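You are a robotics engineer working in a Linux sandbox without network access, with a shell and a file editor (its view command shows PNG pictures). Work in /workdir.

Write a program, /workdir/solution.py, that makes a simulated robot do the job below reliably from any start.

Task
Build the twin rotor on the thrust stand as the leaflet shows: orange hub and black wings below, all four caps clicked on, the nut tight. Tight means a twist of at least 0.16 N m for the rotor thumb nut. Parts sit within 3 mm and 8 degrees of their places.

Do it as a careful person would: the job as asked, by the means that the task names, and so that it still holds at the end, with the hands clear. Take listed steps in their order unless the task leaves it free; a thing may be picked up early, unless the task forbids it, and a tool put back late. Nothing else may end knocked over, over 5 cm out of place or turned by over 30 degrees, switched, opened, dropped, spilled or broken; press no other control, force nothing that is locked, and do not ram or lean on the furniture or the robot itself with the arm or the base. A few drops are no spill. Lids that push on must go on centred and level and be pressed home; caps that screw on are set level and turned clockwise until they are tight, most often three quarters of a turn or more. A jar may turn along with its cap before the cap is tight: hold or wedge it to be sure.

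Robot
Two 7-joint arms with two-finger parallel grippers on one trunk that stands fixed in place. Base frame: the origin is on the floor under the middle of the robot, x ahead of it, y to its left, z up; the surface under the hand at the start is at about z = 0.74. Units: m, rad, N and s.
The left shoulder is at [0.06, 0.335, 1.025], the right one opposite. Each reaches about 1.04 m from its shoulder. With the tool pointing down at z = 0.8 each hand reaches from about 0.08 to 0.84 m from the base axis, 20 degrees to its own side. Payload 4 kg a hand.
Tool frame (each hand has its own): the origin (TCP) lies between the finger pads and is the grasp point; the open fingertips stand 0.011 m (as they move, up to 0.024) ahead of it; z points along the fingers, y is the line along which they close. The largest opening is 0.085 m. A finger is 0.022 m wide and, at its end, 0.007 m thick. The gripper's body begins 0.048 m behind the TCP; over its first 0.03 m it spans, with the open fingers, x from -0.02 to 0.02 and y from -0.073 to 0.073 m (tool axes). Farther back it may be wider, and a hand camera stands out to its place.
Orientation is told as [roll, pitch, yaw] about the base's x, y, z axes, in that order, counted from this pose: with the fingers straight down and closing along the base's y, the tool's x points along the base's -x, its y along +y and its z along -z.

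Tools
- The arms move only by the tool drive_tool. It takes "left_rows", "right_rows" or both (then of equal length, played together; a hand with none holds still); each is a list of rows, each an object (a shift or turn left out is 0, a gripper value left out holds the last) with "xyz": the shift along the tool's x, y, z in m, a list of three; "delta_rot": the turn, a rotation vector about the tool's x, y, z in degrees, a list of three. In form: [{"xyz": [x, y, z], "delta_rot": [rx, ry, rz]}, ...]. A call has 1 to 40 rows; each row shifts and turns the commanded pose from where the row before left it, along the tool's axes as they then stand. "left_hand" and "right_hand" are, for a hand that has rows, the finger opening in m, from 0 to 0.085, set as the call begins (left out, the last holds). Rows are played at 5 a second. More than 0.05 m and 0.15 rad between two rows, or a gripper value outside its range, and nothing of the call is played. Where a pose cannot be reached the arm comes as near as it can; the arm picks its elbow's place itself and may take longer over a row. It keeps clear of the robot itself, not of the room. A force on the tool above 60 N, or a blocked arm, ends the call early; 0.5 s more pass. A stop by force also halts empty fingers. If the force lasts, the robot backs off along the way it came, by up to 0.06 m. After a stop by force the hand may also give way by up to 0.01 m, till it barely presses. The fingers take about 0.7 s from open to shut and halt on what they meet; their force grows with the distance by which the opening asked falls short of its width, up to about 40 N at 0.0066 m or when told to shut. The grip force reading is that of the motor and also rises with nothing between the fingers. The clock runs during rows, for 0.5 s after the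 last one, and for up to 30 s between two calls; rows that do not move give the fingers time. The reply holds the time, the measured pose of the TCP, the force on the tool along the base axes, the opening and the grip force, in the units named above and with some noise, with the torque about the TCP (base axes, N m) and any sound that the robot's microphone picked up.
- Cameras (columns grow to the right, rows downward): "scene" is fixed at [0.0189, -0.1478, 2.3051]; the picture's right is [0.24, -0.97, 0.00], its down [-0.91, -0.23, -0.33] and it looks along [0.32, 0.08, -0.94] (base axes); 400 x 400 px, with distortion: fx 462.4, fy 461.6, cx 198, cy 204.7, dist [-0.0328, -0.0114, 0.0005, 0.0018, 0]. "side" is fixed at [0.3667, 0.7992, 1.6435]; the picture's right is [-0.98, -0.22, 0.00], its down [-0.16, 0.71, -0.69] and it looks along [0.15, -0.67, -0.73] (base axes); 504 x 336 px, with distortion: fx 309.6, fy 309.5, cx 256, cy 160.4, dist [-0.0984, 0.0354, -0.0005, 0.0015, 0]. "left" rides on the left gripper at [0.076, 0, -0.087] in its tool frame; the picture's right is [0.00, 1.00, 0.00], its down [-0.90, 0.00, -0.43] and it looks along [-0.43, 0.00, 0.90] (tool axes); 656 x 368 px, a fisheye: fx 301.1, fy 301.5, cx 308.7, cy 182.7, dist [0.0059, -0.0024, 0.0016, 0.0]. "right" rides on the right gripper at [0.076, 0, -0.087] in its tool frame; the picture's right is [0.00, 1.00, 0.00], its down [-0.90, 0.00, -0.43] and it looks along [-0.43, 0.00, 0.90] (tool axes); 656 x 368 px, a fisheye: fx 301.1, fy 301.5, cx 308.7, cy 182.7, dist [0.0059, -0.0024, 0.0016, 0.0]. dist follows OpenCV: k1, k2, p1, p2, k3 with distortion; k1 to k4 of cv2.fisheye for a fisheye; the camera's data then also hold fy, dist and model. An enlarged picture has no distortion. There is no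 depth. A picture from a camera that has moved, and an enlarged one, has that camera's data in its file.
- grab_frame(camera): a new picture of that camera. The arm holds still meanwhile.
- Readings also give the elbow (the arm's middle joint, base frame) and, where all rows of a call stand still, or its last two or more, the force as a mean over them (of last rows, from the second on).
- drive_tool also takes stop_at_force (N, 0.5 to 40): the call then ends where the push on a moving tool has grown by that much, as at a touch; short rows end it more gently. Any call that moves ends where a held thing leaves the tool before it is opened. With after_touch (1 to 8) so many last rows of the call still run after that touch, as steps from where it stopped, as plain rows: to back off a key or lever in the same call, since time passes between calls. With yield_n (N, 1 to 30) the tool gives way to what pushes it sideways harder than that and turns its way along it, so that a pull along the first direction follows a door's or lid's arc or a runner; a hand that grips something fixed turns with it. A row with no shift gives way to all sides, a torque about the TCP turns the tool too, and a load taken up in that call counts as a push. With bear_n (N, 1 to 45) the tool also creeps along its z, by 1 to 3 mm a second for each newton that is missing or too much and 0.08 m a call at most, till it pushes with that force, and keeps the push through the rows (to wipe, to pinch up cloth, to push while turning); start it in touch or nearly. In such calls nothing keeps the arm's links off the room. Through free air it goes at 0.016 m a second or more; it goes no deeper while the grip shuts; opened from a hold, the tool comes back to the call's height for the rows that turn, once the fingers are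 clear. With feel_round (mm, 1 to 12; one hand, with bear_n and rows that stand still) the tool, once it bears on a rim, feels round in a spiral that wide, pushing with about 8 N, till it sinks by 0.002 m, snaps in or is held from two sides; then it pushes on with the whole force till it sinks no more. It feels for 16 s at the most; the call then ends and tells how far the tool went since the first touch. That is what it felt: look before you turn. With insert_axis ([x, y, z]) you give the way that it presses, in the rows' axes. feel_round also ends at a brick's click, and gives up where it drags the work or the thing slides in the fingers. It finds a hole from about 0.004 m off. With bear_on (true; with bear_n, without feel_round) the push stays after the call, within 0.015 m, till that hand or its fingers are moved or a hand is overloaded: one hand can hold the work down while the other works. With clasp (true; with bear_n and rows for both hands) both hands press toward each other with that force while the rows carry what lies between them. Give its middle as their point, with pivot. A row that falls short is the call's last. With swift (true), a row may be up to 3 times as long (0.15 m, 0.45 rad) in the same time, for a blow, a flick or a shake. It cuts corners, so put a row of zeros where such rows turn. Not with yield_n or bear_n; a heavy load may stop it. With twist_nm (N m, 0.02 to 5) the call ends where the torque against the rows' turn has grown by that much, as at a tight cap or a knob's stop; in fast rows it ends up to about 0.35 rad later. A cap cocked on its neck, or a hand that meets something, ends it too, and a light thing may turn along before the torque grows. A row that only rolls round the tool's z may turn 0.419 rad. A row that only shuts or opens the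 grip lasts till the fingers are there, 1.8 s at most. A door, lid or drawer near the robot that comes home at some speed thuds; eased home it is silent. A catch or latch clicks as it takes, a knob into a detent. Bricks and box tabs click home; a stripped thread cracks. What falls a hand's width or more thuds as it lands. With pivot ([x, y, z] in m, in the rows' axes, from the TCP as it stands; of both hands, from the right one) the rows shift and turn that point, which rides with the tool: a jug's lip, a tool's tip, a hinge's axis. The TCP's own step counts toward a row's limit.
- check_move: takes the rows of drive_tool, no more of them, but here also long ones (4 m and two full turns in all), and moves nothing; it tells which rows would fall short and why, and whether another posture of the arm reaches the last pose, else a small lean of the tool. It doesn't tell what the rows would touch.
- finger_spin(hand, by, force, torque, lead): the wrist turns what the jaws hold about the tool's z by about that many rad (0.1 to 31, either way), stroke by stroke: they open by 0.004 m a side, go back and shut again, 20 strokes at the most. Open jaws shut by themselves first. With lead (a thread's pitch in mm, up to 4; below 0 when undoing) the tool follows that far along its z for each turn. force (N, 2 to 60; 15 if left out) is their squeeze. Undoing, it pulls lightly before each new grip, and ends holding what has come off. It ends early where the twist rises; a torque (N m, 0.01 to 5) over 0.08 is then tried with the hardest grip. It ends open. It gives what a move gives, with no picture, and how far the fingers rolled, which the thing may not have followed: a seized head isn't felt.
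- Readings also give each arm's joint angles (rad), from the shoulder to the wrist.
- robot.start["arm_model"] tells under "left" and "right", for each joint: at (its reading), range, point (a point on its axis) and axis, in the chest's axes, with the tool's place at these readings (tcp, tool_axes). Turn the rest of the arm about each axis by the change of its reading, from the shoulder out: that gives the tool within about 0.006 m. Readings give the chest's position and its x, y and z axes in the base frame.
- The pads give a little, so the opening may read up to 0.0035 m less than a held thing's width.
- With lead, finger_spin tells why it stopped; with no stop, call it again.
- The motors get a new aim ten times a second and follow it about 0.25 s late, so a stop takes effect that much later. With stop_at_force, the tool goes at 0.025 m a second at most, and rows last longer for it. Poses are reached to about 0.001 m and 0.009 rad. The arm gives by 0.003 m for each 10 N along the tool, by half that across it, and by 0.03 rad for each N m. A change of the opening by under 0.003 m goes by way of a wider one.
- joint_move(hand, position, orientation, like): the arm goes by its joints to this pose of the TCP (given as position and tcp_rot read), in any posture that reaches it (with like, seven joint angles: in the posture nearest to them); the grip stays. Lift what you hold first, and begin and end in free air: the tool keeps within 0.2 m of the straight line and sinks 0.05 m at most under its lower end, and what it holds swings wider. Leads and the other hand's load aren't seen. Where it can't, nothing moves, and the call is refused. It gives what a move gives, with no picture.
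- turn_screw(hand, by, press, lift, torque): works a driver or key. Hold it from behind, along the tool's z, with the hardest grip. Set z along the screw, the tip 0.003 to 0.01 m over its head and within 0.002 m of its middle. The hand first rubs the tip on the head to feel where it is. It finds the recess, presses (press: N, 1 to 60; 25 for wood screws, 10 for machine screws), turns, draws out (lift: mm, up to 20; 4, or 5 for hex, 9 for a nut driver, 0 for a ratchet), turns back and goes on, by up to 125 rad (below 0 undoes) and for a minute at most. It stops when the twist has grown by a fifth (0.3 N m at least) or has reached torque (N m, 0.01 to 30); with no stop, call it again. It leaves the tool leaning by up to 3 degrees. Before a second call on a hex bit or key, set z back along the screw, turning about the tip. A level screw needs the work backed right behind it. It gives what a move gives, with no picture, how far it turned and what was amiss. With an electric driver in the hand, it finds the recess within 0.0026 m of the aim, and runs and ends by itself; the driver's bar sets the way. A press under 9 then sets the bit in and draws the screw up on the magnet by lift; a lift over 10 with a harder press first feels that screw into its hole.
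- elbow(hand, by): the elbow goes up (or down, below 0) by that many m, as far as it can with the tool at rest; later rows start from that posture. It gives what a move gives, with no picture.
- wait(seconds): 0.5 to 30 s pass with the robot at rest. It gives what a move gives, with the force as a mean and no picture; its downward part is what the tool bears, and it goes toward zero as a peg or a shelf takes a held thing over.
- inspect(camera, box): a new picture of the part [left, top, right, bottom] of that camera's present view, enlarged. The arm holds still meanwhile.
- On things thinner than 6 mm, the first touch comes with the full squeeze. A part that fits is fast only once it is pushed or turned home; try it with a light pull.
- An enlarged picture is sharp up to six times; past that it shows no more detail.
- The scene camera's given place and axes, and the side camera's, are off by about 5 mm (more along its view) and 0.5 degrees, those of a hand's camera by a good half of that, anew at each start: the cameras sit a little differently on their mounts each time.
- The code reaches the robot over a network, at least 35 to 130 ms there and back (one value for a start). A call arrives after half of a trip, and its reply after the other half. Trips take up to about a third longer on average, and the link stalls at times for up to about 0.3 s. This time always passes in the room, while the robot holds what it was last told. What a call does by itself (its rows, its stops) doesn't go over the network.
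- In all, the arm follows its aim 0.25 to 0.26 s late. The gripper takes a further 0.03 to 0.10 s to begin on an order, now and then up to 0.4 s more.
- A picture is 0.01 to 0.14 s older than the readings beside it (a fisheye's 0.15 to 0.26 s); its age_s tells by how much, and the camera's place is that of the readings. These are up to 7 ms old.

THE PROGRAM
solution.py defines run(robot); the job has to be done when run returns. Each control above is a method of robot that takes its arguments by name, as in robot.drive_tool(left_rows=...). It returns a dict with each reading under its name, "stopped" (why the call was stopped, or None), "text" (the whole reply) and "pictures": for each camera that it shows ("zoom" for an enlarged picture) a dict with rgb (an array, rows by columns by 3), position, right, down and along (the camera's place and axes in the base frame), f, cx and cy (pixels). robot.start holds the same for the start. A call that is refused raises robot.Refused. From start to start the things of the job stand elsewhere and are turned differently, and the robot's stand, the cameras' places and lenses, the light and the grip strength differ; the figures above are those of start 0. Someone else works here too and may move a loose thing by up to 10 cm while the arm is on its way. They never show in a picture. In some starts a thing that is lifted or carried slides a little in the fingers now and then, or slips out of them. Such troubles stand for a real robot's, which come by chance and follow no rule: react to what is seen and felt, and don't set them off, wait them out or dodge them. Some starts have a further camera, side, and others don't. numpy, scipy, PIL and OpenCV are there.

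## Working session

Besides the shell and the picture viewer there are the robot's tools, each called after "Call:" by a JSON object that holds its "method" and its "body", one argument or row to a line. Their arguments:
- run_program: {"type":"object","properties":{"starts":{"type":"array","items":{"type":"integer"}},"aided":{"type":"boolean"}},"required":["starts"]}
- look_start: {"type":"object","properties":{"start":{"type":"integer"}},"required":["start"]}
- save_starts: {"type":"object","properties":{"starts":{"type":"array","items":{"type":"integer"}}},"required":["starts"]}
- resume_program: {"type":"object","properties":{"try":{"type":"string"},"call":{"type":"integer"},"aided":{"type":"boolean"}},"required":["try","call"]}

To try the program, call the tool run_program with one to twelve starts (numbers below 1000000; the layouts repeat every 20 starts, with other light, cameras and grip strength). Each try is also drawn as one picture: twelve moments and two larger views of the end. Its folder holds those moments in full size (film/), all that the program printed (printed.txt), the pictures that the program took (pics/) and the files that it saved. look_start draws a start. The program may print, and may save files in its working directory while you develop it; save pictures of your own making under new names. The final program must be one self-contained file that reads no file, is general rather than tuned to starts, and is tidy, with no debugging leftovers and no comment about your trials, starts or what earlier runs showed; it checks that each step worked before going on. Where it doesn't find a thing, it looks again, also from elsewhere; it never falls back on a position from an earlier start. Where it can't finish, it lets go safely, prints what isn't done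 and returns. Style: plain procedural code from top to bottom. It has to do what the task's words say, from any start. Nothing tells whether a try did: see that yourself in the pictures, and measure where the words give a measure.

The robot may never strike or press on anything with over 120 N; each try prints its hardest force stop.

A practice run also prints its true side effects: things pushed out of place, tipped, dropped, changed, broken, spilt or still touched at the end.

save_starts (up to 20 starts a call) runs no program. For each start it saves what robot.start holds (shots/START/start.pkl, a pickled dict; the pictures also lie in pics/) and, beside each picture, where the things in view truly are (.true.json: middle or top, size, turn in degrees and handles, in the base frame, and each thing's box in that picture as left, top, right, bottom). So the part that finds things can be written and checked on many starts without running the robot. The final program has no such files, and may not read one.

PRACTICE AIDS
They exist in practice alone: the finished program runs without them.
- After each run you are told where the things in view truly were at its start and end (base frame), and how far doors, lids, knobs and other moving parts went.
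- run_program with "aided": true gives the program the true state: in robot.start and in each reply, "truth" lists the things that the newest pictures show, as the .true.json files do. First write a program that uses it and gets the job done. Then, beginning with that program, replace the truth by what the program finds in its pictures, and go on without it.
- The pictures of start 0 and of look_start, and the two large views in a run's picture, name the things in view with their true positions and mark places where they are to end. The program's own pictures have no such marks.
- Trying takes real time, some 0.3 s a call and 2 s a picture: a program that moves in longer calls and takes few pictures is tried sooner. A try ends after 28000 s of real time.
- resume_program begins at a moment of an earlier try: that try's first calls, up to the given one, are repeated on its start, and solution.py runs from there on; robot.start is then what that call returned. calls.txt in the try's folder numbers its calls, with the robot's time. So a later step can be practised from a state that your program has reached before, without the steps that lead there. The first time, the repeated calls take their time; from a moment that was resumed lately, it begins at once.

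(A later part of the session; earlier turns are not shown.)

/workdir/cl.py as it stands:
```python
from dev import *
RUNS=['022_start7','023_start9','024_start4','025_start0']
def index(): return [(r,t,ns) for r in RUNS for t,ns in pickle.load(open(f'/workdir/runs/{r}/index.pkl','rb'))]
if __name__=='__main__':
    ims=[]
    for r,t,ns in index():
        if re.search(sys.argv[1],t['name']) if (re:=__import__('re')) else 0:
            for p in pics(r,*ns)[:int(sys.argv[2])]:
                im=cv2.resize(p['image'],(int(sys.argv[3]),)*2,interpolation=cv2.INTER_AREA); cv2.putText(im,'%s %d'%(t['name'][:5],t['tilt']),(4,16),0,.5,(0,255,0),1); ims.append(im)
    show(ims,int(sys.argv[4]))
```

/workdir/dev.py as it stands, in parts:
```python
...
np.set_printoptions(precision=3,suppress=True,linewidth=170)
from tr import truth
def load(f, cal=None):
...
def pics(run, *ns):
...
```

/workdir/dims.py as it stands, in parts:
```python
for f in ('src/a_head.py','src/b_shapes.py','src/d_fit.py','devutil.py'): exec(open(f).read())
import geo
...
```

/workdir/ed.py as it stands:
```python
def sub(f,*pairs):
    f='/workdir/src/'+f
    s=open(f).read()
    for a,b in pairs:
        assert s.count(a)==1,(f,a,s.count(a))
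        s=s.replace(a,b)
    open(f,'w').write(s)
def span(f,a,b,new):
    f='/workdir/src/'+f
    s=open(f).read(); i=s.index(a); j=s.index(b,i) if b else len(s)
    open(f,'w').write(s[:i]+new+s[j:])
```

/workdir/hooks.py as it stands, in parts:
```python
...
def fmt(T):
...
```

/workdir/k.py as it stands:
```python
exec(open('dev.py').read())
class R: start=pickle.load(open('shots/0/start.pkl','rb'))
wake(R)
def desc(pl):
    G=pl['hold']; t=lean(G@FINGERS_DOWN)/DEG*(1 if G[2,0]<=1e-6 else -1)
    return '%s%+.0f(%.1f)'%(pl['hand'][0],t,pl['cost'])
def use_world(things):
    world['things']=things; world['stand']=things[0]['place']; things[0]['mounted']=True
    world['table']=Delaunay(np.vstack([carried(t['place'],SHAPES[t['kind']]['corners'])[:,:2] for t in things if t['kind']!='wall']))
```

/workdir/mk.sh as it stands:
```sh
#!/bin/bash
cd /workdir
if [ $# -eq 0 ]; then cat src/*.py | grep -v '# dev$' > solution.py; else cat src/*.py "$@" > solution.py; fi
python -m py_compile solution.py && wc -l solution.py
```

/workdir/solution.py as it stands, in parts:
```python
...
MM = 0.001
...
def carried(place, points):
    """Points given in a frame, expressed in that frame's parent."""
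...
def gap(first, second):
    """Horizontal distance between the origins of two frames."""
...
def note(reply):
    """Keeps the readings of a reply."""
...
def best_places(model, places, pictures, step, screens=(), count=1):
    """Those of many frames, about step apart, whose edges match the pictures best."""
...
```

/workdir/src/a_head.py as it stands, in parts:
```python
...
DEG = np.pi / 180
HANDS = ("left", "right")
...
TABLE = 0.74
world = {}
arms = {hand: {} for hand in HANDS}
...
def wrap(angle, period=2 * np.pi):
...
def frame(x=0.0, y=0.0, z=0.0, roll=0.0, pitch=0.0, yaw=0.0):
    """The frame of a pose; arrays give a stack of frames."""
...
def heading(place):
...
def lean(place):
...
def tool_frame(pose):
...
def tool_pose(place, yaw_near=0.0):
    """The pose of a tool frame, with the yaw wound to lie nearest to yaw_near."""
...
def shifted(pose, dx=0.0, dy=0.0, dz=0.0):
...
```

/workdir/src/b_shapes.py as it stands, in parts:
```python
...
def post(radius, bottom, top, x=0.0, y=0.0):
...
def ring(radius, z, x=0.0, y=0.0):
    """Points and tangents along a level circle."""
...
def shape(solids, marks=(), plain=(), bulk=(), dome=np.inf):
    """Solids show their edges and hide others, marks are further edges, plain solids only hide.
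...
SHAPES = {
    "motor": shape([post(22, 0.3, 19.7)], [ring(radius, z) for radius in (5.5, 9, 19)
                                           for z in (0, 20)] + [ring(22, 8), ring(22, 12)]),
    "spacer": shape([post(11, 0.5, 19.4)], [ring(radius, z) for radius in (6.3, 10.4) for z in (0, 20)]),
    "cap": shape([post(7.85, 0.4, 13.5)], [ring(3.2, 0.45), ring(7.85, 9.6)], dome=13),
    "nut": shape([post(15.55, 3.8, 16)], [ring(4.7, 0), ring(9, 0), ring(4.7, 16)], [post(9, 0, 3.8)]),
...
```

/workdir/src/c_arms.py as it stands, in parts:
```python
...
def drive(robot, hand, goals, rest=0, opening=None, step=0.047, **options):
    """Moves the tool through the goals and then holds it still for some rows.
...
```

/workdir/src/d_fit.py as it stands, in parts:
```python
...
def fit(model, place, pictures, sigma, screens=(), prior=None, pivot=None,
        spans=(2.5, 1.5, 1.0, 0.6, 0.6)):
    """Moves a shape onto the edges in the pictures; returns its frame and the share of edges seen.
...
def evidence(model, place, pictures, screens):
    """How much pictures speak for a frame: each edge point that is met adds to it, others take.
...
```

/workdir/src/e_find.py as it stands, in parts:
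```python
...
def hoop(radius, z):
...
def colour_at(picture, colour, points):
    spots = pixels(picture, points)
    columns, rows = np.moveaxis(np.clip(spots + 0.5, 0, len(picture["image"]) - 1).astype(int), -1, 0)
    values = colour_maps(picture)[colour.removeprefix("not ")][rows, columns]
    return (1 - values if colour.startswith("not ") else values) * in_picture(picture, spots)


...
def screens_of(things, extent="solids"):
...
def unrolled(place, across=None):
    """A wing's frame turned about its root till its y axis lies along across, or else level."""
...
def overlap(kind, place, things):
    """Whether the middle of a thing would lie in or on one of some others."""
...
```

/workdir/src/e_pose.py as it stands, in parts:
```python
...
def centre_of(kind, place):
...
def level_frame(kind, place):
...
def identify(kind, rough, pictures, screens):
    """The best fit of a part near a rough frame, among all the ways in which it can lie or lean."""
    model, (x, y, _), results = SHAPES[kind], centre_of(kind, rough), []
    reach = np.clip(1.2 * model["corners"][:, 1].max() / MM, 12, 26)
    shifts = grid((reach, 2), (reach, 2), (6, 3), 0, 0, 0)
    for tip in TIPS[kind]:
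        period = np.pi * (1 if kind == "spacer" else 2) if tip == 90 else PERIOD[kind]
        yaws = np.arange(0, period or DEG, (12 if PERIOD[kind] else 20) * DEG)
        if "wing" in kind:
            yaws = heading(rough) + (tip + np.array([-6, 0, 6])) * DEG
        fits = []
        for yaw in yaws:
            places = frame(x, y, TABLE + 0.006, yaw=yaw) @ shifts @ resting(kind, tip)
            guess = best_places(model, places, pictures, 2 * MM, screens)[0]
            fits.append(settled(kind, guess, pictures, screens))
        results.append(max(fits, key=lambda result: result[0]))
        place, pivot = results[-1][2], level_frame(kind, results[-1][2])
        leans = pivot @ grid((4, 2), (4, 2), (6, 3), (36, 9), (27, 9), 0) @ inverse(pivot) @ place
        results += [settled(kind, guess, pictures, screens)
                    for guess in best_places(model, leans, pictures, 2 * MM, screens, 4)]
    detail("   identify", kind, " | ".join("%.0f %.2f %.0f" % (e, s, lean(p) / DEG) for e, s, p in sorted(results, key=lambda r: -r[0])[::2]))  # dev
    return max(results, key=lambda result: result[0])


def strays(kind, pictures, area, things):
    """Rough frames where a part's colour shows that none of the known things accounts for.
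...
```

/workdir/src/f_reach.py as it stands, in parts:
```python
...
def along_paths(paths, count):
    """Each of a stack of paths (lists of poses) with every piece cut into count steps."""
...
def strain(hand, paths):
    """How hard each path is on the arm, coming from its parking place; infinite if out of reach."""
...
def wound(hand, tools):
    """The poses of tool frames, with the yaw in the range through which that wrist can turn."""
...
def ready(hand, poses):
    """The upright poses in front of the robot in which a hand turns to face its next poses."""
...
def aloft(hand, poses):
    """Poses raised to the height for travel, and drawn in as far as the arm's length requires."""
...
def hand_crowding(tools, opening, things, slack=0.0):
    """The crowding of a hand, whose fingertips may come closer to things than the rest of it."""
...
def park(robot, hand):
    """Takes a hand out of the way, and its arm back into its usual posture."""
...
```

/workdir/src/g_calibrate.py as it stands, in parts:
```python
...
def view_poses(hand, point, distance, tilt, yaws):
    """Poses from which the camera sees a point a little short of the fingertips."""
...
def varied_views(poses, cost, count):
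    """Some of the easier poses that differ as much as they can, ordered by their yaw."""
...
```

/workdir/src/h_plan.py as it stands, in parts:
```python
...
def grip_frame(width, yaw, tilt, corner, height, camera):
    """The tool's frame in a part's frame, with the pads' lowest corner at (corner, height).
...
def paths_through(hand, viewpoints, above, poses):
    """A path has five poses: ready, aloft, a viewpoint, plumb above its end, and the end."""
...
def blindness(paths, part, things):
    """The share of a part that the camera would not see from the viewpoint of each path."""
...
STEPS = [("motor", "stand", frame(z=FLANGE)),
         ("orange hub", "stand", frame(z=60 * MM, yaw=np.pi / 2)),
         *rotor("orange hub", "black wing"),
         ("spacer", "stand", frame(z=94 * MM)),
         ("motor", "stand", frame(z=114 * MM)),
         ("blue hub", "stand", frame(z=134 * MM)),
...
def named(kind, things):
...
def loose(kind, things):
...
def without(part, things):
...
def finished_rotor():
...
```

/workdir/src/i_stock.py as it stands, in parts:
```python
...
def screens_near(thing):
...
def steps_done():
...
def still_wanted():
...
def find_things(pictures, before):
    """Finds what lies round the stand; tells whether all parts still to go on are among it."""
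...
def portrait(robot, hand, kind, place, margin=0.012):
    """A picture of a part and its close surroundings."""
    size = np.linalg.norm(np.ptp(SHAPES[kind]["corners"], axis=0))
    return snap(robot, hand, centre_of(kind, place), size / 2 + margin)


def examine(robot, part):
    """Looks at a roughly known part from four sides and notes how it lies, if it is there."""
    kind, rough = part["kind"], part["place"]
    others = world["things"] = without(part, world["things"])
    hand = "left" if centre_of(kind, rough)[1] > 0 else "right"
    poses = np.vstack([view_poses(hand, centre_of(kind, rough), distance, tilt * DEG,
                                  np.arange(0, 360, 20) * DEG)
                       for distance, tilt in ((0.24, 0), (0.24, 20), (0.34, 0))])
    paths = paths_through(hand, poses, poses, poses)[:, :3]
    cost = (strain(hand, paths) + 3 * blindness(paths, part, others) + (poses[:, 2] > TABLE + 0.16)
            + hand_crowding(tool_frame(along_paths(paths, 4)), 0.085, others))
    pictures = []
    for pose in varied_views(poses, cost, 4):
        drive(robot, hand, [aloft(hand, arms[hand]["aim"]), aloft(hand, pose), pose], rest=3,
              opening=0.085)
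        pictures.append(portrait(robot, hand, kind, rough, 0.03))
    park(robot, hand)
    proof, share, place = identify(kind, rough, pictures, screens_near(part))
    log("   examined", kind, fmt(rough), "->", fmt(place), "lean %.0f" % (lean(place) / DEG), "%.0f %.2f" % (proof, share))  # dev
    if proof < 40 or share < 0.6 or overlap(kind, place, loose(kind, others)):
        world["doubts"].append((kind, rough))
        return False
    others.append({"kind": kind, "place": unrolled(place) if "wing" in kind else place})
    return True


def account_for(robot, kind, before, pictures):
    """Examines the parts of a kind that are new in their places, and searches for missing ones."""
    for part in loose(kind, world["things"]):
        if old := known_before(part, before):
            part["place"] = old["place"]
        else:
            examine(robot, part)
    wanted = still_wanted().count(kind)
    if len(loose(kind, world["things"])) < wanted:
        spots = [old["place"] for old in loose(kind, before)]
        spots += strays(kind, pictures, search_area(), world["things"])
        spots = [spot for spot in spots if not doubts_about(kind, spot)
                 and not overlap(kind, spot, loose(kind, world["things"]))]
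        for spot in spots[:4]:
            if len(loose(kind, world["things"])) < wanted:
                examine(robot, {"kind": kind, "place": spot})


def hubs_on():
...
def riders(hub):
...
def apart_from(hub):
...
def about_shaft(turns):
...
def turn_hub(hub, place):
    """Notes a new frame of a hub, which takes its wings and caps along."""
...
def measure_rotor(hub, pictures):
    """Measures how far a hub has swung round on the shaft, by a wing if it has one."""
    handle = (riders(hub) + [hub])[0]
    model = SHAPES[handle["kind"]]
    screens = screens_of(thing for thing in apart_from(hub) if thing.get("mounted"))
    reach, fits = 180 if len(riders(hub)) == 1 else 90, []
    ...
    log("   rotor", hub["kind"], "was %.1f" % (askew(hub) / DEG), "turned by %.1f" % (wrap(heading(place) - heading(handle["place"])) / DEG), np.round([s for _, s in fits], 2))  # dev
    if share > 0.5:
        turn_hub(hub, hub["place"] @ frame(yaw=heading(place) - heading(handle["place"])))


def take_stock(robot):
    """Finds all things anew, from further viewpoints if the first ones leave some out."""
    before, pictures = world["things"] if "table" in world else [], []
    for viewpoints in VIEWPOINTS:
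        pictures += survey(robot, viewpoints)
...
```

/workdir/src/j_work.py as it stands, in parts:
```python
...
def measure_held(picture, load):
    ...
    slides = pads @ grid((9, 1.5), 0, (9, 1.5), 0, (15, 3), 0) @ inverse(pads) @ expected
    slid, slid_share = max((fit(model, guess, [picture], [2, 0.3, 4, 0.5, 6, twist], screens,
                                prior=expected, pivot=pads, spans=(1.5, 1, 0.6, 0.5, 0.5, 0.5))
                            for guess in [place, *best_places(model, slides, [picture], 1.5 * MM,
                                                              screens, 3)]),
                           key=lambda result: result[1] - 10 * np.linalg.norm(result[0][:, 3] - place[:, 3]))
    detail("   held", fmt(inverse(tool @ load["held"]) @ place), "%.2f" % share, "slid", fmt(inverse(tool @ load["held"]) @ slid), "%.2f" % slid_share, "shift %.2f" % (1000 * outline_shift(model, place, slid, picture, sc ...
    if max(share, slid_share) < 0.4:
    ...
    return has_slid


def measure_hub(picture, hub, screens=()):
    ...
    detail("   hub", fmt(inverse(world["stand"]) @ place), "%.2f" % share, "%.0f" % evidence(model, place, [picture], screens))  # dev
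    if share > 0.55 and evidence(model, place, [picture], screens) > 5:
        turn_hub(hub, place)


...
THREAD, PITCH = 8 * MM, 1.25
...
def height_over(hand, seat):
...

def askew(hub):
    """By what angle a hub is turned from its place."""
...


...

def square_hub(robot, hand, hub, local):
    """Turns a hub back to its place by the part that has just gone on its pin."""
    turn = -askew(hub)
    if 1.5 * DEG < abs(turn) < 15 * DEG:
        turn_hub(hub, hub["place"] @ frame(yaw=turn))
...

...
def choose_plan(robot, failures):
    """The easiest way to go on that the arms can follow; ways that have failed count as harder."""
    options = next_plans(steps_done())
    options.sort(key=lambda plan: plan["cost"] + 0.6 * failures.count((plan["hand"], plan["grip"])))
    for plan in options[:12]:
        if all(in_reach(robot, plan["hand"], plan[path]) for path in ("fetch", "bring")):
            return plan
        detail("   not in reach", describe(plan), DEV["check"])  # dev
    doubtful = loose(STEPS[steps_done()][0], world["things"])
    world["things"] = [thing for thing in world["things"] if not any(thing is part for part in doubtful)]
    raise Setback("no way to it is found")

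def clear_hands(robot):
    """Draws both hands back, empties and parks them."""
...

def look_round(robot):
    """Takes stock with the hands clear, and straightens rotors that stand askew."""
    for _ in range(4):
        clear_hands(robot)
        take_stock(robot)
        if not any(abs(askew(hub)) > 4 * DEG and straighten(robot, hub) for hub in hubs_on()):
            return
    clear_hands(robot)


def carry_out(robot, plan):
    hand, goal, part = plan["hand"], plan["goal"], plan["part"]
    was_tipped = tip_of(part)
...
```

```bash
cd /workdir; grep -h "identify .*wing" runs/02[6-9]_*/detail.txt | sed -E 's/^\[[^]]*\] +identify//' | cut -c1-120; cat t.py | head -30
```

```text
 black wing 380 0.90 178 | 379 0.90 178 | 379 0.90 178 | 312 0.82 3 | 312 0.83 3
 white wing 425 0.94 4 | 424 0.94 4 | 424 0.93 4 | 377 0.90 176 | 376 0.90 176
 white wing 445 0.82 3 | 445 0.82 3 | 444 0.82 3 | 314 0.79 178 | 303 0.77 178
 black wing 355 0.88 178 | 353 0.90 177 | 353 0.89 177 | 293 0.83 4 | 291 0.83 4
 black wing -210 0.11 170 | -214 0.11 168 | -224 0.11 31 | -226 0.10 178 | -231 0.10 3
 black wing 383 0.91 178 | 383 0.91 178 | 383 0.91 178 | 330 0.91 3 | 329 0.91 3
 black wing -204 0.16 41 | -208 0.14 41 | -217 0.14 3 | -228 0.12 140 | -233 0.11 145
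 black wing 369 0.79 178 | 369 0.79 178 | 368 0.79 178 | 329 0.81 3 | 329 0.81 3
 black wing -205 0.12 2 | -227 0.11 36 | -239 0.11 148 | -241 0.09 147 | -243 0.10 146
 black wing 394 0.93 178 | 394 0.93 178 | 394 0.93 178 | 368 0.91 2 | 368 0.91 2
 black wing -198 0.13 4 | -227 0.11 147 | -234 0.12 40 | -238 0.10 40 | -239 0.12 40
 black wing 372 0.88 178 | 371 0.88 178 | 370 0.88 179 | 348 0.87 3 | 348 0.87 3
 black wing -131 0.27 32 | -141 0.27 32 | -178 0.20 131 | -189 0.17 149 | -219 0.12 177
 black wing 397 0.90 3 | 396 0.90 3 | 395 0.90 3 | 356 0.86 178 | 355 0.86 178
 black wing 401 0.94 172 | 401 0.94 172 | 400 0.94 172 | 354 0.92 8 | 352 0.92 8
 black wing 348 0.90 178 | 347 0.90 178 | 347 0.90 178 | 286 0.86 4 | 285 0.86 3
 white wing 456 0.98 3 | 455 0.98 3 | 455 0.98 3 | 402 0.95 178 | 401 0.95 178
 white wing 379 0.87 178 | 372 0.87 178 | 371 0.88 178 | 351 0.90 3 | 351 0.90 3
 black wing 314 0.87 178 | 313 0.87 178 | 311 0.87 178 | 261 0.82 2 | 259 0.82 2
 white wing 434 0.81 178 | 432 0.81 178 | 430 0.81 179 | 407 0.81 2 | 406 0.81 2
 black wing 390 0.91 3 | 389 0.91 3 | 386 0.91 3 | 340 0.90 178 | 339 0.90 178
 white wing 476 0.95 3 | 475 0.95 3 | 474 0.95 3 | 391 0.89 178 | 391 0.89 178
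 black wing 312 0.84 178 | 305 0.82 179 | 300 0.83 179 | 265 0.79 2 | 261 0.79 2
 black wing 345 0.87 3 | 341 0.87 3 | 340 0.87 3 | 303 0.83 178 | 300 0.83 178
 black wing 358 0.89 3 | 357 0.89 3 | 355 0.89 3 | 350 0.87 178 | 349 0.87 178
 white wing 379 0.90 3 | 379 0.91 3 | 378 0.91 3 | 349 0.87 178 | 349 0.87 178
from cl import *
from multiprocessing import Pool
def one(a):
    r,t,ns=a; k=NAMES[t['name']]
    rng=np.random.default_rng(ns[0]); c=np.array(t['centre']); 
    P=pics(r,*ns); t0=time.time()
    arms[P[0]['hand']]['grey']=P[0]['grey']
    g=frame(*(c[:2]+rng.normal(0,.004 if 'wing' not in k else .001,2)),TABLE,yaw=t['yaw']*DEG)@resting(k,0)
    R=identify(k,g,P,[])
    best={}
    for sc,sh,pl in R: best.setdefault(tip_of({'kind':k,'place':pl}),(sc,sh,pl))
    return '%-10s %3d | '%(k,t['tilt'])+' | '.join('%d: %.0f %.2f lean %.0f'%(tip,sc,sh,lean(pl)/DEG) for tip,(sc,sh,pl) in best.items())+' err %s %.1fs'%(((centre_of(k,R[0][2])-c)*1000).round(1),time.time()-t0)
if __name__=='__main__':
    cv2.setNumThreads(1)
    with Pool(2) as p: print('\n'.join(sorted(p.map(one,[a for a in index() if __import__('re').search(sys.argv[1],a[1]['name'])],1))))
```

```bash
cd /workdir; cat > rw.py <<'EOF'
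exec(open('k.py').read())
import re
TR={27:[(460,120),(450,-80),(354,18),(555,21)],25:[(601,-81),(610,120),(504,23),(705,20)],35:[(606,-81),(605,121),(504,26),(705,17)],22:[(607,121),(604,-80),(705,16),(504,24)],30:[(555,-30),(554,171),(655,68),(454,74)],29:[(564,-30),(548,170),(454,68),(655,70)],33:[(457,121),(454,-81),(354,21),(555,20)],34:[(507,-131),(504,71),(404,-35),(605,-27)]}
for s,tr in TR.items():
    W,A,_,n=pickle.load(open(f'runs/029_start{s}/state13.pkl','rb'))
    world.update(W)
    for h in HANDS: arms[h].update(A[h])
    P=pics(f'029_start{s}',*range(n+1,n+11))
    out=[]
    for hub in hubs_on():
        measure_rotor(hub,P)
        for wing in riders(hub)[:2]:
            screens=screens_of(t for t in without(wing,world['things']) if t.get('mounted'))
            place,share=fit(SHAPES[wing['kind']],wing['place'],P,[0.5,1.5,1,2,2,2],screens,spans=(3,2,1.5,1,1))
            c=centre_of(wing['kind'],place)[:2]*1000; t=min(tr,key=lambda t:np.linalg.norm(t-c))
            out.append('%s %.2f'%((c-t).round(1),share))
    print(s,(world['stand'][:2,3]*1000).round(1),*out)
EOF
sed -i 's/^from tr import truth/from tr import truth\nlog=detail=lambda *a:0/' dev.py; python rw.py
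```

```text
27 [455.   20.1] [ 0.  -0.5] 0.94 [-0.2 -0.1] 0.91 [ 0.4 -0.3] 0.94 [ 0.  -0.3] 0.92
25 [605.1  20.2] [-1.   0.5] 0.91 [-0.2  0.1] 0.91 [ 0.3 -0.4] 0.88 [ 0.  -0.6] 0.96
35 [605.   19.8] [-0.6  0.2] 0.81 [ 0.2 -1. ] 0.85 [ 0.4 -0.3] 0.61 [ 0.3 -0.8] 0.64
22 [605.   20.2] [ 1.  -0.3] 0.91 [-0.3 -0.2] 0.89 [0.5 0.2] 0.92 [0.2 0.4] 0.89
30 [555.   70.2] [ 0.6 -0.5] 0.90 [-0.3 -0.3] 0.94 [0.3 0.3] 0.89 [ 0.1 -0.6] 0.88
29 [554.9  70.2] [-0.1  0.4] 0.82 [0.1 0.2] 0.73 [ 0.5 -0.2] 0.70 [0.3 0.3] 0.86
33 [455.   20.2] [-0.3  0.7] 0.89 [-0.6 -0.5] 0.89 [0.4 0.1] 0.91 [0.4 0.3] 0.93
34 [505.1 -29.9] [-0.4 -0.5] 0.95 [-0.1  0.8] 0.93 [ 0.2 -0. ] 0.95 [-0.1  0.5] 0.96
```

```bash
cd /workdir; python - <<'EOF'
from ed import *
sub('i_stock.py',('''    if share > 0.5:
        turn_hub(hub, hub["place"] @ frame(yaw=heading(place) - heading(handle["place"])))
''','''    if share > 0.5:
        turn_hub(hub, hub["place"] @ frame(yaw=heading(place) - heading(handle["place"])))
    for wing in riders(hub)[:2]:
        place, share = fit(model, wing["place"], pictures, [0.5, 1.5, 1, 2, 2, 2], screens,
                           spans=(3, 2, 1.5, 1, 1))
        wing["place"] = place if share > 0.5 else wing["place"]
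    log("   swings", [round(swing(wing) / DEG, 1) for wing in riders(hub)[:2]])  # dev
'''),
('''"""Measures how far a hub has swung round on the shaft, by a wing if it has one."""''',
 '''"""Measures how far a hub has swung round on the shaft, and where its wings then are."""'''))
span('i_stock.py','def examine(robot, part):','def account_for(','''def look_from_four_sides(robot, part, first_yaw):
    """Close pictures of a part and what is round it."""
    kind, others = part["kind"], without(part, world["things"])
    centre = centre_of(kind, part["place"])
    hand = "left" if centre[1] > 0 else "right"
    poses = np.vstack([view_poses(hand, centre, distance, tilt * DEG,
                                  np.arange(first_yaw, 360, 20) * DEG)
                       for distance, tilt in ((0.24, 0), (0.24, 20), (0.34, 0))])
    paths = paths_through(hand, poses, poses, poses)[:, :3]
    cost = (strain(hand, paths) + 3 * blindness(paths, part, others) + (poses[:, 2] > TABLE + 0.16)
            + hand_crowding(tool_frame(along_paths(paths, 4)), 0.085, others))
    pictures = []
    for pose in varied_views(poses, cost, 4):
        drive(robot, hand, [aloft(hand, arms[hand]["aim"]), aloft(hand, pose), pose], rest=3,
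              opening=0.085)
        pictures.append(portrait(robot, hand, kind, part["place"], 0.03))
    park(robot, hand)
    return pictures


def examine(robot, part):
    """Notes how a roughly known part lies, if it is there; a close call gets a second look."""
    kind, rough, pictures = part["kind"], part["place"], []
    others = world["things"] = without(part, world["things"])
    for first_yaw in (0, 10):
        pictures += look_from_four_sides(robot, part, first_yaw)
        proof, share, place, runner_up = identify(kind, rough, pictures, screens_near(part))
        if proof < 40 or runner_up < 0.94 * proof:
            break
    log("   examined", kind, fmt(rough), "->", fmt(place), "lean %.0f" % (lean(place) / DEG), "%.0f %.2f, next %.0f, %d pictures" % (proof, share, runner_up, len(pictures)))  # dev
    if proof < 40 or share < 0.6 or overlap(kind, place, loose(kind, others)):
        world["doubts"].append((kind, rough))
        return False
    others.append({"kind": kind, "place": unrolled(place) if "wing" in kind else place})
    return True


''')
sub('e_pose.py',('''    return max(results, key=lambda result: result[0])


def strays''','''    proof, share, place = max(results, key=lambda result: result[0])
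    rivals = [other for other, _, where in results if where[:3, 2] @ place[:3, 2] < 0.5
              and (kind != "spacer" or where[:3, 2] @ place[:3, 2] > -0.5)]
    return proof, share, place, max(rivals, default=0.0)


def strays'''),
('''    """The best fit of a part near a rough frame, among all the ways in which it can lie or lean."""''',
 '''    """The best fit of a part near a rough frame, among all the ways in which it can lie or lean.

    Returns its evidence, share of edges and frame, and the evidence for the next best way.
    """'''))
sub('j_work.py',('''    if share > 0.55 and evidence(model, place, [picture], screens) > 5:
''','''    turn = abs(wrap(heading(place) - heading(hub["place"])))
    if share > 0.55 and evidence(model, place, [picture], screens) > 5 + turn / DEG:
'''),('''    if 1.5 * DEG < abs(turn) < 15 * DEG:''','''    if 3 * DEG < abs(turn) < 15 * DEG:'''))
span('j_work.py','def askew(hub):','def square_hub(','''def off_square(hub_kind, angle):
    return wrap(angle - heading(named(hub_kind, finished_rotor())["place"]), np.pi)


def askew(hub):
    """By what angle a hub is turned from its place."""
    return off_square(hub["kind"], heading(hub["place"]))


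def swing(wing):
    """By what angle about the shaft the middle of a wing is off its place."""
    x, y, _ = centre_of(wing["kind"], wing["place"]) - world["stand"][:3, 3]
    return off_square(wing["base"], np.arctan2(y, x))


def straighten(robot, hub, tolerance):
    """Nudges a rotor to its place, with the fingers astride a wing; tells whether it moved it."""
    wings = sorted(riders(hub)[:2], key=lambda wing: -abs(swing(wing)))
    turn = -np.angle(sum(np.exp(2j * swing(wing)) for wing in wings)) / 2
    if abs(turn) < tolerance:
        return False
    opening, play, options = 0.036, 1.75 * DEG, []
    swung = about_shaft(np.linspace(0, turn + np.sign(turn) * play, 5))
    for rank, wing in enumerate(wings):
        level = frame(*wing["place"][:3, 3], yaw=heading(wing["place"]))
        for hand in HANDS:
            for camera in ("low", "high"):
                tools = swung @ level @ grip_frame(opening, 0, 0, 0.14, -0.008, camera)
                arc = tool_pose(tools, wound(hand, tools[2])[5])
                above = shifted(arc[0], dz=0.04)
                path = np.vstack([ready(hand, above), aloft(hand, above), above, arc])
                swept = tool_frame(along_paths(path[None], 4))
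                cost = strain(hand, path[None]) + hand_crowding(swept, opening, apart_from(hub))
                options.append((cost[0] + 2 * rank, hand, path))
    for cost, hand, path in sorted(options, key=lambda option: option[0]):
        if np.isfinite(cost) and in_reach(robot, hand, path):
            log("   straighten", hub["kind"], "%.1f" % (turn / DEG), hand, "%.1f" % cost, path[3].round(3))  # dev
            set_out(robot, hand, path[:4], 3, opening=opening)
            travel(robot, hand, path[3:4], rest=1, step=0.005, stop_at_force=5)
            drive(robot, hand, path[4:], rest=3, step=0.002, stop_at_force=5)
            drive(robot, hand, [], rest=3, opening=opening + 0.014)
            drive(robot, hand, [shifted(arms[hand]["aim"], dz=0.04)], step=0.012)
            arms[hand]["way"] = []
            turn_hub(hub, hub["place"] @ frame(yaw=turn))
            park(robot, hand)
            return True
    return False


''')
span('j_work.py','def look_round(robot):','def carry_out(','''def look_round(robot):
    """Takes stock with the hands clear, and straightens the rotors: finely once both are built."""
    tolerance = (8 if "cap" in still_wanted() else 0.6) * DEG
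    clear_hands(robot)
    take_stock(robot)
    for _ in range(4):
        if not any([straighten(robot, hub, tolerance) for hub in hubs_on()]):
            break
        take_stock(robot)


''')
EOF
cat > sw.py <<'EOF'
exec(open('k.py').read())
import types
log=print
def in_reach(*a): return True
def set_out(*a,**k): pass
travel=drive=park=set_out
for s in (27,25,35,22,30,29,33,34):
    W,A,_,n=pickle.load(open(f'runs/029_start{s}/state13.pkl','rb'))
    world.update(W)
    for h in HANDS: arms[h].update(A[h])
    P=pics(f'029_start{s}',*range(n+1,n+11))
    print('==',s)
    for hub in hubs_on():
        measure_rotor(hub,P); straighten(None,hub,0.6*DEG)
EOF
python sw.py | grep -v rotor
```

```text
== 27
   swings [np.float64(-2.9), np.float64(-2.9)]
   straighten orange hub 2.9 right 0.1 [ 0.448 -0.139  0.821  0.    -0.    -4.751]
   swings [np.float64(1.3), np.float64(0.2)]
   straighten blue hub -0.8 right 0.1 [ 0.296  0.016  0.895  0.    -0.    -3.109]
== 25
   swings [np.float64(-2.8), np.float64(-2.7)]
   straighten orange hub 2.7 right 0.2 [ 0.597 -0.139  0.821  0.    -0.    -4.766]
   swings [np.float64(-1.3), np.float64(-0.3)]
   straighten blue hub 0.8 right 0.1 [ 0.446  0.024  0.895  0.    -0.    -3.173]
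== 35
   swings [np.float64(0.6), np.float64(0.3)]
   swings [np.float64(-3.0), np.float64(-1.7)]
   straighten blue hub 2.3 left 0.1 [ 0.446  0.03   0.895  0.    -0.     3.074]
== 22
   swings [np.float64(-1.6), np.float64(-0.6)]
   straighten orange hub 1.1 left 0.2 [ 0.61   0.179  0.82   0.    -0.     4.68 ]
   swings [np.float64(-2.2), np.float64(-2.0)]
   straighten blue hub 2.1 left 0.1 [ 0.446  0.027  0.894  0.    -0.     3.096]
== 30
   swings [np.float64(0.4), np.float64(-0.0)]
   swings [np.float64(-2.2), np.float64(-1.4)]
   straighten blue hub 1.8 left 0.1 [ 0.396  0.077  0.895  0.    -0.     3.095]
== 29
   swings [np.float64(3.6), np.float64(5.0)]
   straighten orange hub -4.3 right 0.2 [ 0.57  -0.088  0.821  0.    -0.    -4.607]
   swings [np.float64(1.0), np.float64(-0.3)]
== 33
   swings [np.float64(-0.8), np.float64(-0.9)]
   straighten orange hub 0.9 left 0.1 [ 0.458  0.179  0.821  0.    -0.     4.681]
   swings [np.float64(-0.1), np.float64(-0.7)]
== 34
   swings [np.float64(0.9), np.float64(1.1)]
   straighten orange hub -1.0 right 0.1 [ 0.508 -0.189  0.821  0.    -0.    -4.684]
   swings [np.float64(2.9), np.float64(2.0)]
   straighten blue hub -2.5 right 0.1 [ 0.346 -0.038  0.895  0.    -0.    -3.088]
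```

```bash
cd /workdir; python - <<'EOF'
from ed import *
sub('i_stock.py',('''        place, share = fit(model, wing["place"], pictures, [0.5, 1.5, 1, 2, 2, 2], screens,
                           spans=(3, 2, 1.5, 1, 1))''','''        place, share = fit(model, wing["place"], pictures, [0.5, 1.5, 1, 2, 2, 2],
                           screens_near(wing), spans=(3, 2, 1.5, 1, 1))'''),
('[round(swing(wing) / DEG, 1) for wing','[round(float(swing(wing) / DEG), 1) for wing'))
EOF
./mk.sh; awk 'length>100{print FILENAME":"FNR": "$0}' solution.py
```

```text
2206 solution.py
solution.py:194:     "spacer": shape([post(11, 0.5, 19.4)], [ring(radius, z) for radius in (6.3, 10.4) for z in (0, 20)]),
solution.py:196:     "nut": shape([post(15.55, 3.8, 16)], [ring(4.7, 0), ring(9, 0), ring(4.7, 16)], [post(9, 0, 3.8)]),
solution.py:641:     columns, rows = np.moveaxis(np.clip(spots + 0.5, 0, len(picture["image"]) - 1).astype(int), -1, 0)
solution.py:803:                 total += sign * (colour_at(picture, "coil", carried(place, hoop(14, z))).mean() - 0.3)
solution.py:855:     screens = screens_of((thing for thing in things if thing["kind"] not in ("rest", "wall")), "bulk")
solution.py:1464:     """Rehearses the steps from one on; lists each hard part with its goal and the things by then."""
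solution.py:1563:         if np.linalg.norm((centre_of(kind, old["place"]) - centre_of(kind, part["place"]))[:2]) < 0.006:
solution.py:1795:     pads = frame(*(tool @ [0, 0, 0.012, 1])[:3], yaw=heading(tool @ frame(yaw=np.pi / 2)) - np.pi / 2)
solution.py:1803:                            key=lambda result: result[1] - 10 * np.linalg.norm(result[0][:, 3] - place[:, 3]))
solution.py:1848:     """Lowers the load through stages of (height over its seat, step) until it bears with a force."""
solution.py:1872:         if height_over(hand, seat) < -0.0025 and arms[hand]["force"][2] < 1.5 and not reply["stopped"]:
solution.py:1950:     reply = note(robot.finger_spin(hand=hand, by=by, force=15, torque=0.3, lead=np.sign(by) * PITCH))
solution.py:2069:     kind, base, local = goal["kind"], named(goal["base"], world["things"]), goal["local"] @ plan["placed"]
solution.py:2133:     world["things"] = [thing for thing in world["things"] if not any(thing is part for part in doubtful)]
```

```bash
cd /workdir; python - <<'EOF'
from ed import *
sub('b_shapes.py',('''    "spacer": shape([post(11, 0.5, 19.4)], [ring(radius, z) for radius in (6.3, 10.4) for z in (0, 20)]),''',
'''    "spacer": shape([post(11, 0.5, 19.4)],
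                    [ring(radius, z) for radius in (6.3, 10.4) for z in (0, 20)]),'''),
('''    "nut": shape([post(15.55, 3.8, 16)], [ring(4.7, 0), ring(9, 0), ring(4.7, 16)], [post(9, 0, 3.8)]),''',
'''    "nut": shape([post(15.55, 3.8, 16)], [ring(4.7, 0), ring(9, 0), ring(4.7, 16)],
                 [post(9, 0, 3.8)]),'''))
sub('e_find.py',('''    columns, rows = np.moveaxis(np.clip(spots + 0.5, 0, len(picture["image"]) - 1).astype(int), -1, 0)
''','''    nearest = np.clip(spots + 0.5, 0, len(picture["image"]) - 1).astype(int)
'''),('''[rows, columns]
    return (1 - values''','''[nearest[..., 1], nearest[..., 0]]
    return (1 - values'''))
sub('e_pose.py',('''                total += sign * (colour_at(picture, "coil", carried(place, hoop(14, z))).mean() - 0.3)
''','''                coils = colour_at(picture, "coil", carried(place, hoop(14, z)))
                total += sign * (coils.mean() - 0.3)
'''),('''    screens = screens_of((thing for thing in things if thing["kind"] not in ("rest", "wall")), "bulk")
''','''    solid = [thing for thing in things if thing["kind"] not in ("rest", "wall")]
    screens = screens_of(solid, "bulk")
'''))
sub('h_plan.py',('"""Rehearses the steps from one on; lists each hard part with its goal and the things by then."""','"""Rehearses the steps from one on; lists the hard parts, their goals and the things by then."""'.replace("the things by then","surroundings")))
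sub('i_stock.py',('''        if np.linalg.norm((centre_of(kind, old["place"]) - centre_of(kind, part["place"]))[:2]) < 0.006:
''','''        if gap(level_frame(kind, old["place"]), level_frame(kind, part["place"])) < 0.006:
'''))
sub('j_work.py',('''    pads = frame(*(tool @ [0, 0, 0.012, 1])[:3], yaw=heading(tool @ frame(yaw=np.pi / 2)) - np.pi / 2)
''','''    across = heading(tool @ frame(yaw=np.pi / 2))
    pads = frame(*(tool @ [0, 0, 0.012, 1])[:3], yaw=across - np.pi / 2)
'''),
('''    slid, slid_share = max((fit(model, guess, [picture], [2, 0.3, 4, 0.5, 6, twist], screens,
                                prior=expected, pivot=pads, spans=(1.5, 1, 0.6, 0.5, 0.5, 0.5))
                            for guess in [place, *best_places(model, slides, [picture], 1.5 * MM,
                                                              screens, 3)]),
                           key=lambda result: result[1] - 10 * np.linalg.norm(result[0][:, 3] - place[:, 3]))
''','''    fits = [fit(model, guess, [picture], [2, 0.3, 4, 0.5, 6, twist], screens, prior=expected,
                pivot=pads, spans=(1.5, 1, 0.6, 0.5, 0.5, 0.5))
            for guess in [place, *best_places(model, slides, [picture], 1.5 * MM, screens, 3)]]
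    slid, slid_share = max(
        fits, key=lambda result: result[1] - 10 * np.linalg.norm((result[0] - place)[:, 3]))
'''),
('"""Lowers the load through stages of (height over its seat, step) until it bears with a force."""','"""Lowers the load through stages of (height over its seat, step) till it meets a force."""'),
('''        if height_over(hand, seat) < -0.0025 and arms[hand]["force"][2] < 1.5 and not reply["stopped"]:
            break
''','''        bears = reply["stopped"] or arms[hand]["force"][2] > 1.5
        if height_over(hand, seat) < -0.0025 and not bears:
            break
'''),
('''    reply = note(robot.finger_spin(hand=hand, by=by, force=15, torque=0.3, lead=np.sign(by) * PITCH))
''','''    lead = np.sign(by) * PITCH
    reply = note(robot.finger_spin(hand=hand, by=by, force=15, torque=0.3, lead=lead))
'''),
('''    kind, base, local = goal["kind"], named(goal["base"], world["things"]), goal["local"] @ plan["placed"]
''','''    kind, base = goal["kind"], named(goal["base"], world["things"])
    local = goal["local"] @ plan["placed"]
'''),
('''    doubtful = loose(STEPS[steps_done()][0], world["things"])
    world["things"] = [thing for thing in world["things"] if not any(thing is part for part in doubtful)]
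''','''    for part in loose(still_wanted()[0], world["things"]):
        world["things"] = without(part, world["things"])
'''),
('''    """The easiest way to go on that the arms can follow; ways that have failed count as harder."""
''','''    """The easiest way to go on that the arms can follow; ways that have failed count as harder.

    Where there is none, the parts are forgotten, so that the next look examines them closely.
    """
'''))
EOF
./mk.sh; awk 'length>100{print FILENAME":"FNR": "$0}' solution.py; ./mk.sh hooks.py; cp -r src old/src_030; python sw.py | grep -c straighten; python - <<'EOF'
exec(open('/workdir/k.py').read())
W,A,_,n=pickle.load(open('runs/029_start27/state03.pkl','rb')); world.update(W)
for h in HANDS: arms[h].update(A[h])
P=pics('029_start27',46,47,48,49)
r=identify('black wing',frame(.3445,.3849,.7411,0,0,99.5*DEG),P,[]); print(r[0],r[1],fmt(r[2]),r[3])
P=pics('029_start27',*range(36,46)); print(find_things(P,world['things']))
EOF
```

```text
2217 solution.py
2313 solution.py
12
358.4106953025266 0.892485549132948 [344.4 385.5 740.5 | -0.4 2.6 99.5] 350.4435003962953
True
```

```bash
cd /workdir && ls && cat mk.sh && ./mk.sh hooks.py && wc -l solution.py src/* && ls runs | tail -20
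```

```text
__pycache__
ba.py
ba2.py
base.py
calR0.npy
chk.py
cl.py
close.py
cov.py
dbg.py
det.py
dev.py
devutil.py
dims.py
drop.py
ed.py
geo.py
held.py
hooks.py
k.py
kin.py
lf.py
lf2.py
lf3.py
m.py
mk.sh
mkworlds.py
mont.png
mont.py
mont2.png
nw.py
o1.txt
o2.txt
off.py
old
pics
prof
rep.py
rt.py
runs
rw.py
shots
slidetest.py
solution.py
src
st.py
start0
stress.py
sw.py
t.py
t1.py
t2.py
t3.py
tr.py
w.py
w2.py
wf.py
wingres.pkl
worlds.pkl
#!/bin/bash
cd /workdir
if [ $# -eq 0 ]; then cat src/*.py | grep -v '# dev$' > solution.py; else cat src/*.py "$@" > solution.py; fi
python -m py_compile solution.py && wc -l solution.py
2313 solution.py
  2313 solution.py
    91 src/a_head.py
   166 src/b_shapes.py
   133 src/c_arms.py
   152 src/d_fit.py
   224 src/e_find.py
   110 src/e_pose.py
   213 src/f_reach.py
    88 src/g_calibrate.py
   330 src/h_plan.py
   215 src/i_stock.py
   517 src/j_work.py
  4552 total
017_start9
018_start4
019_start9
020_start0
021_start7
022_start7
023_start9
024_start4
025_start0
026_start7
027_start9
028_start4
029_start22
029_start25
029_start27
029_start29
029_start30
029_start33
029_start34
029_start35
```

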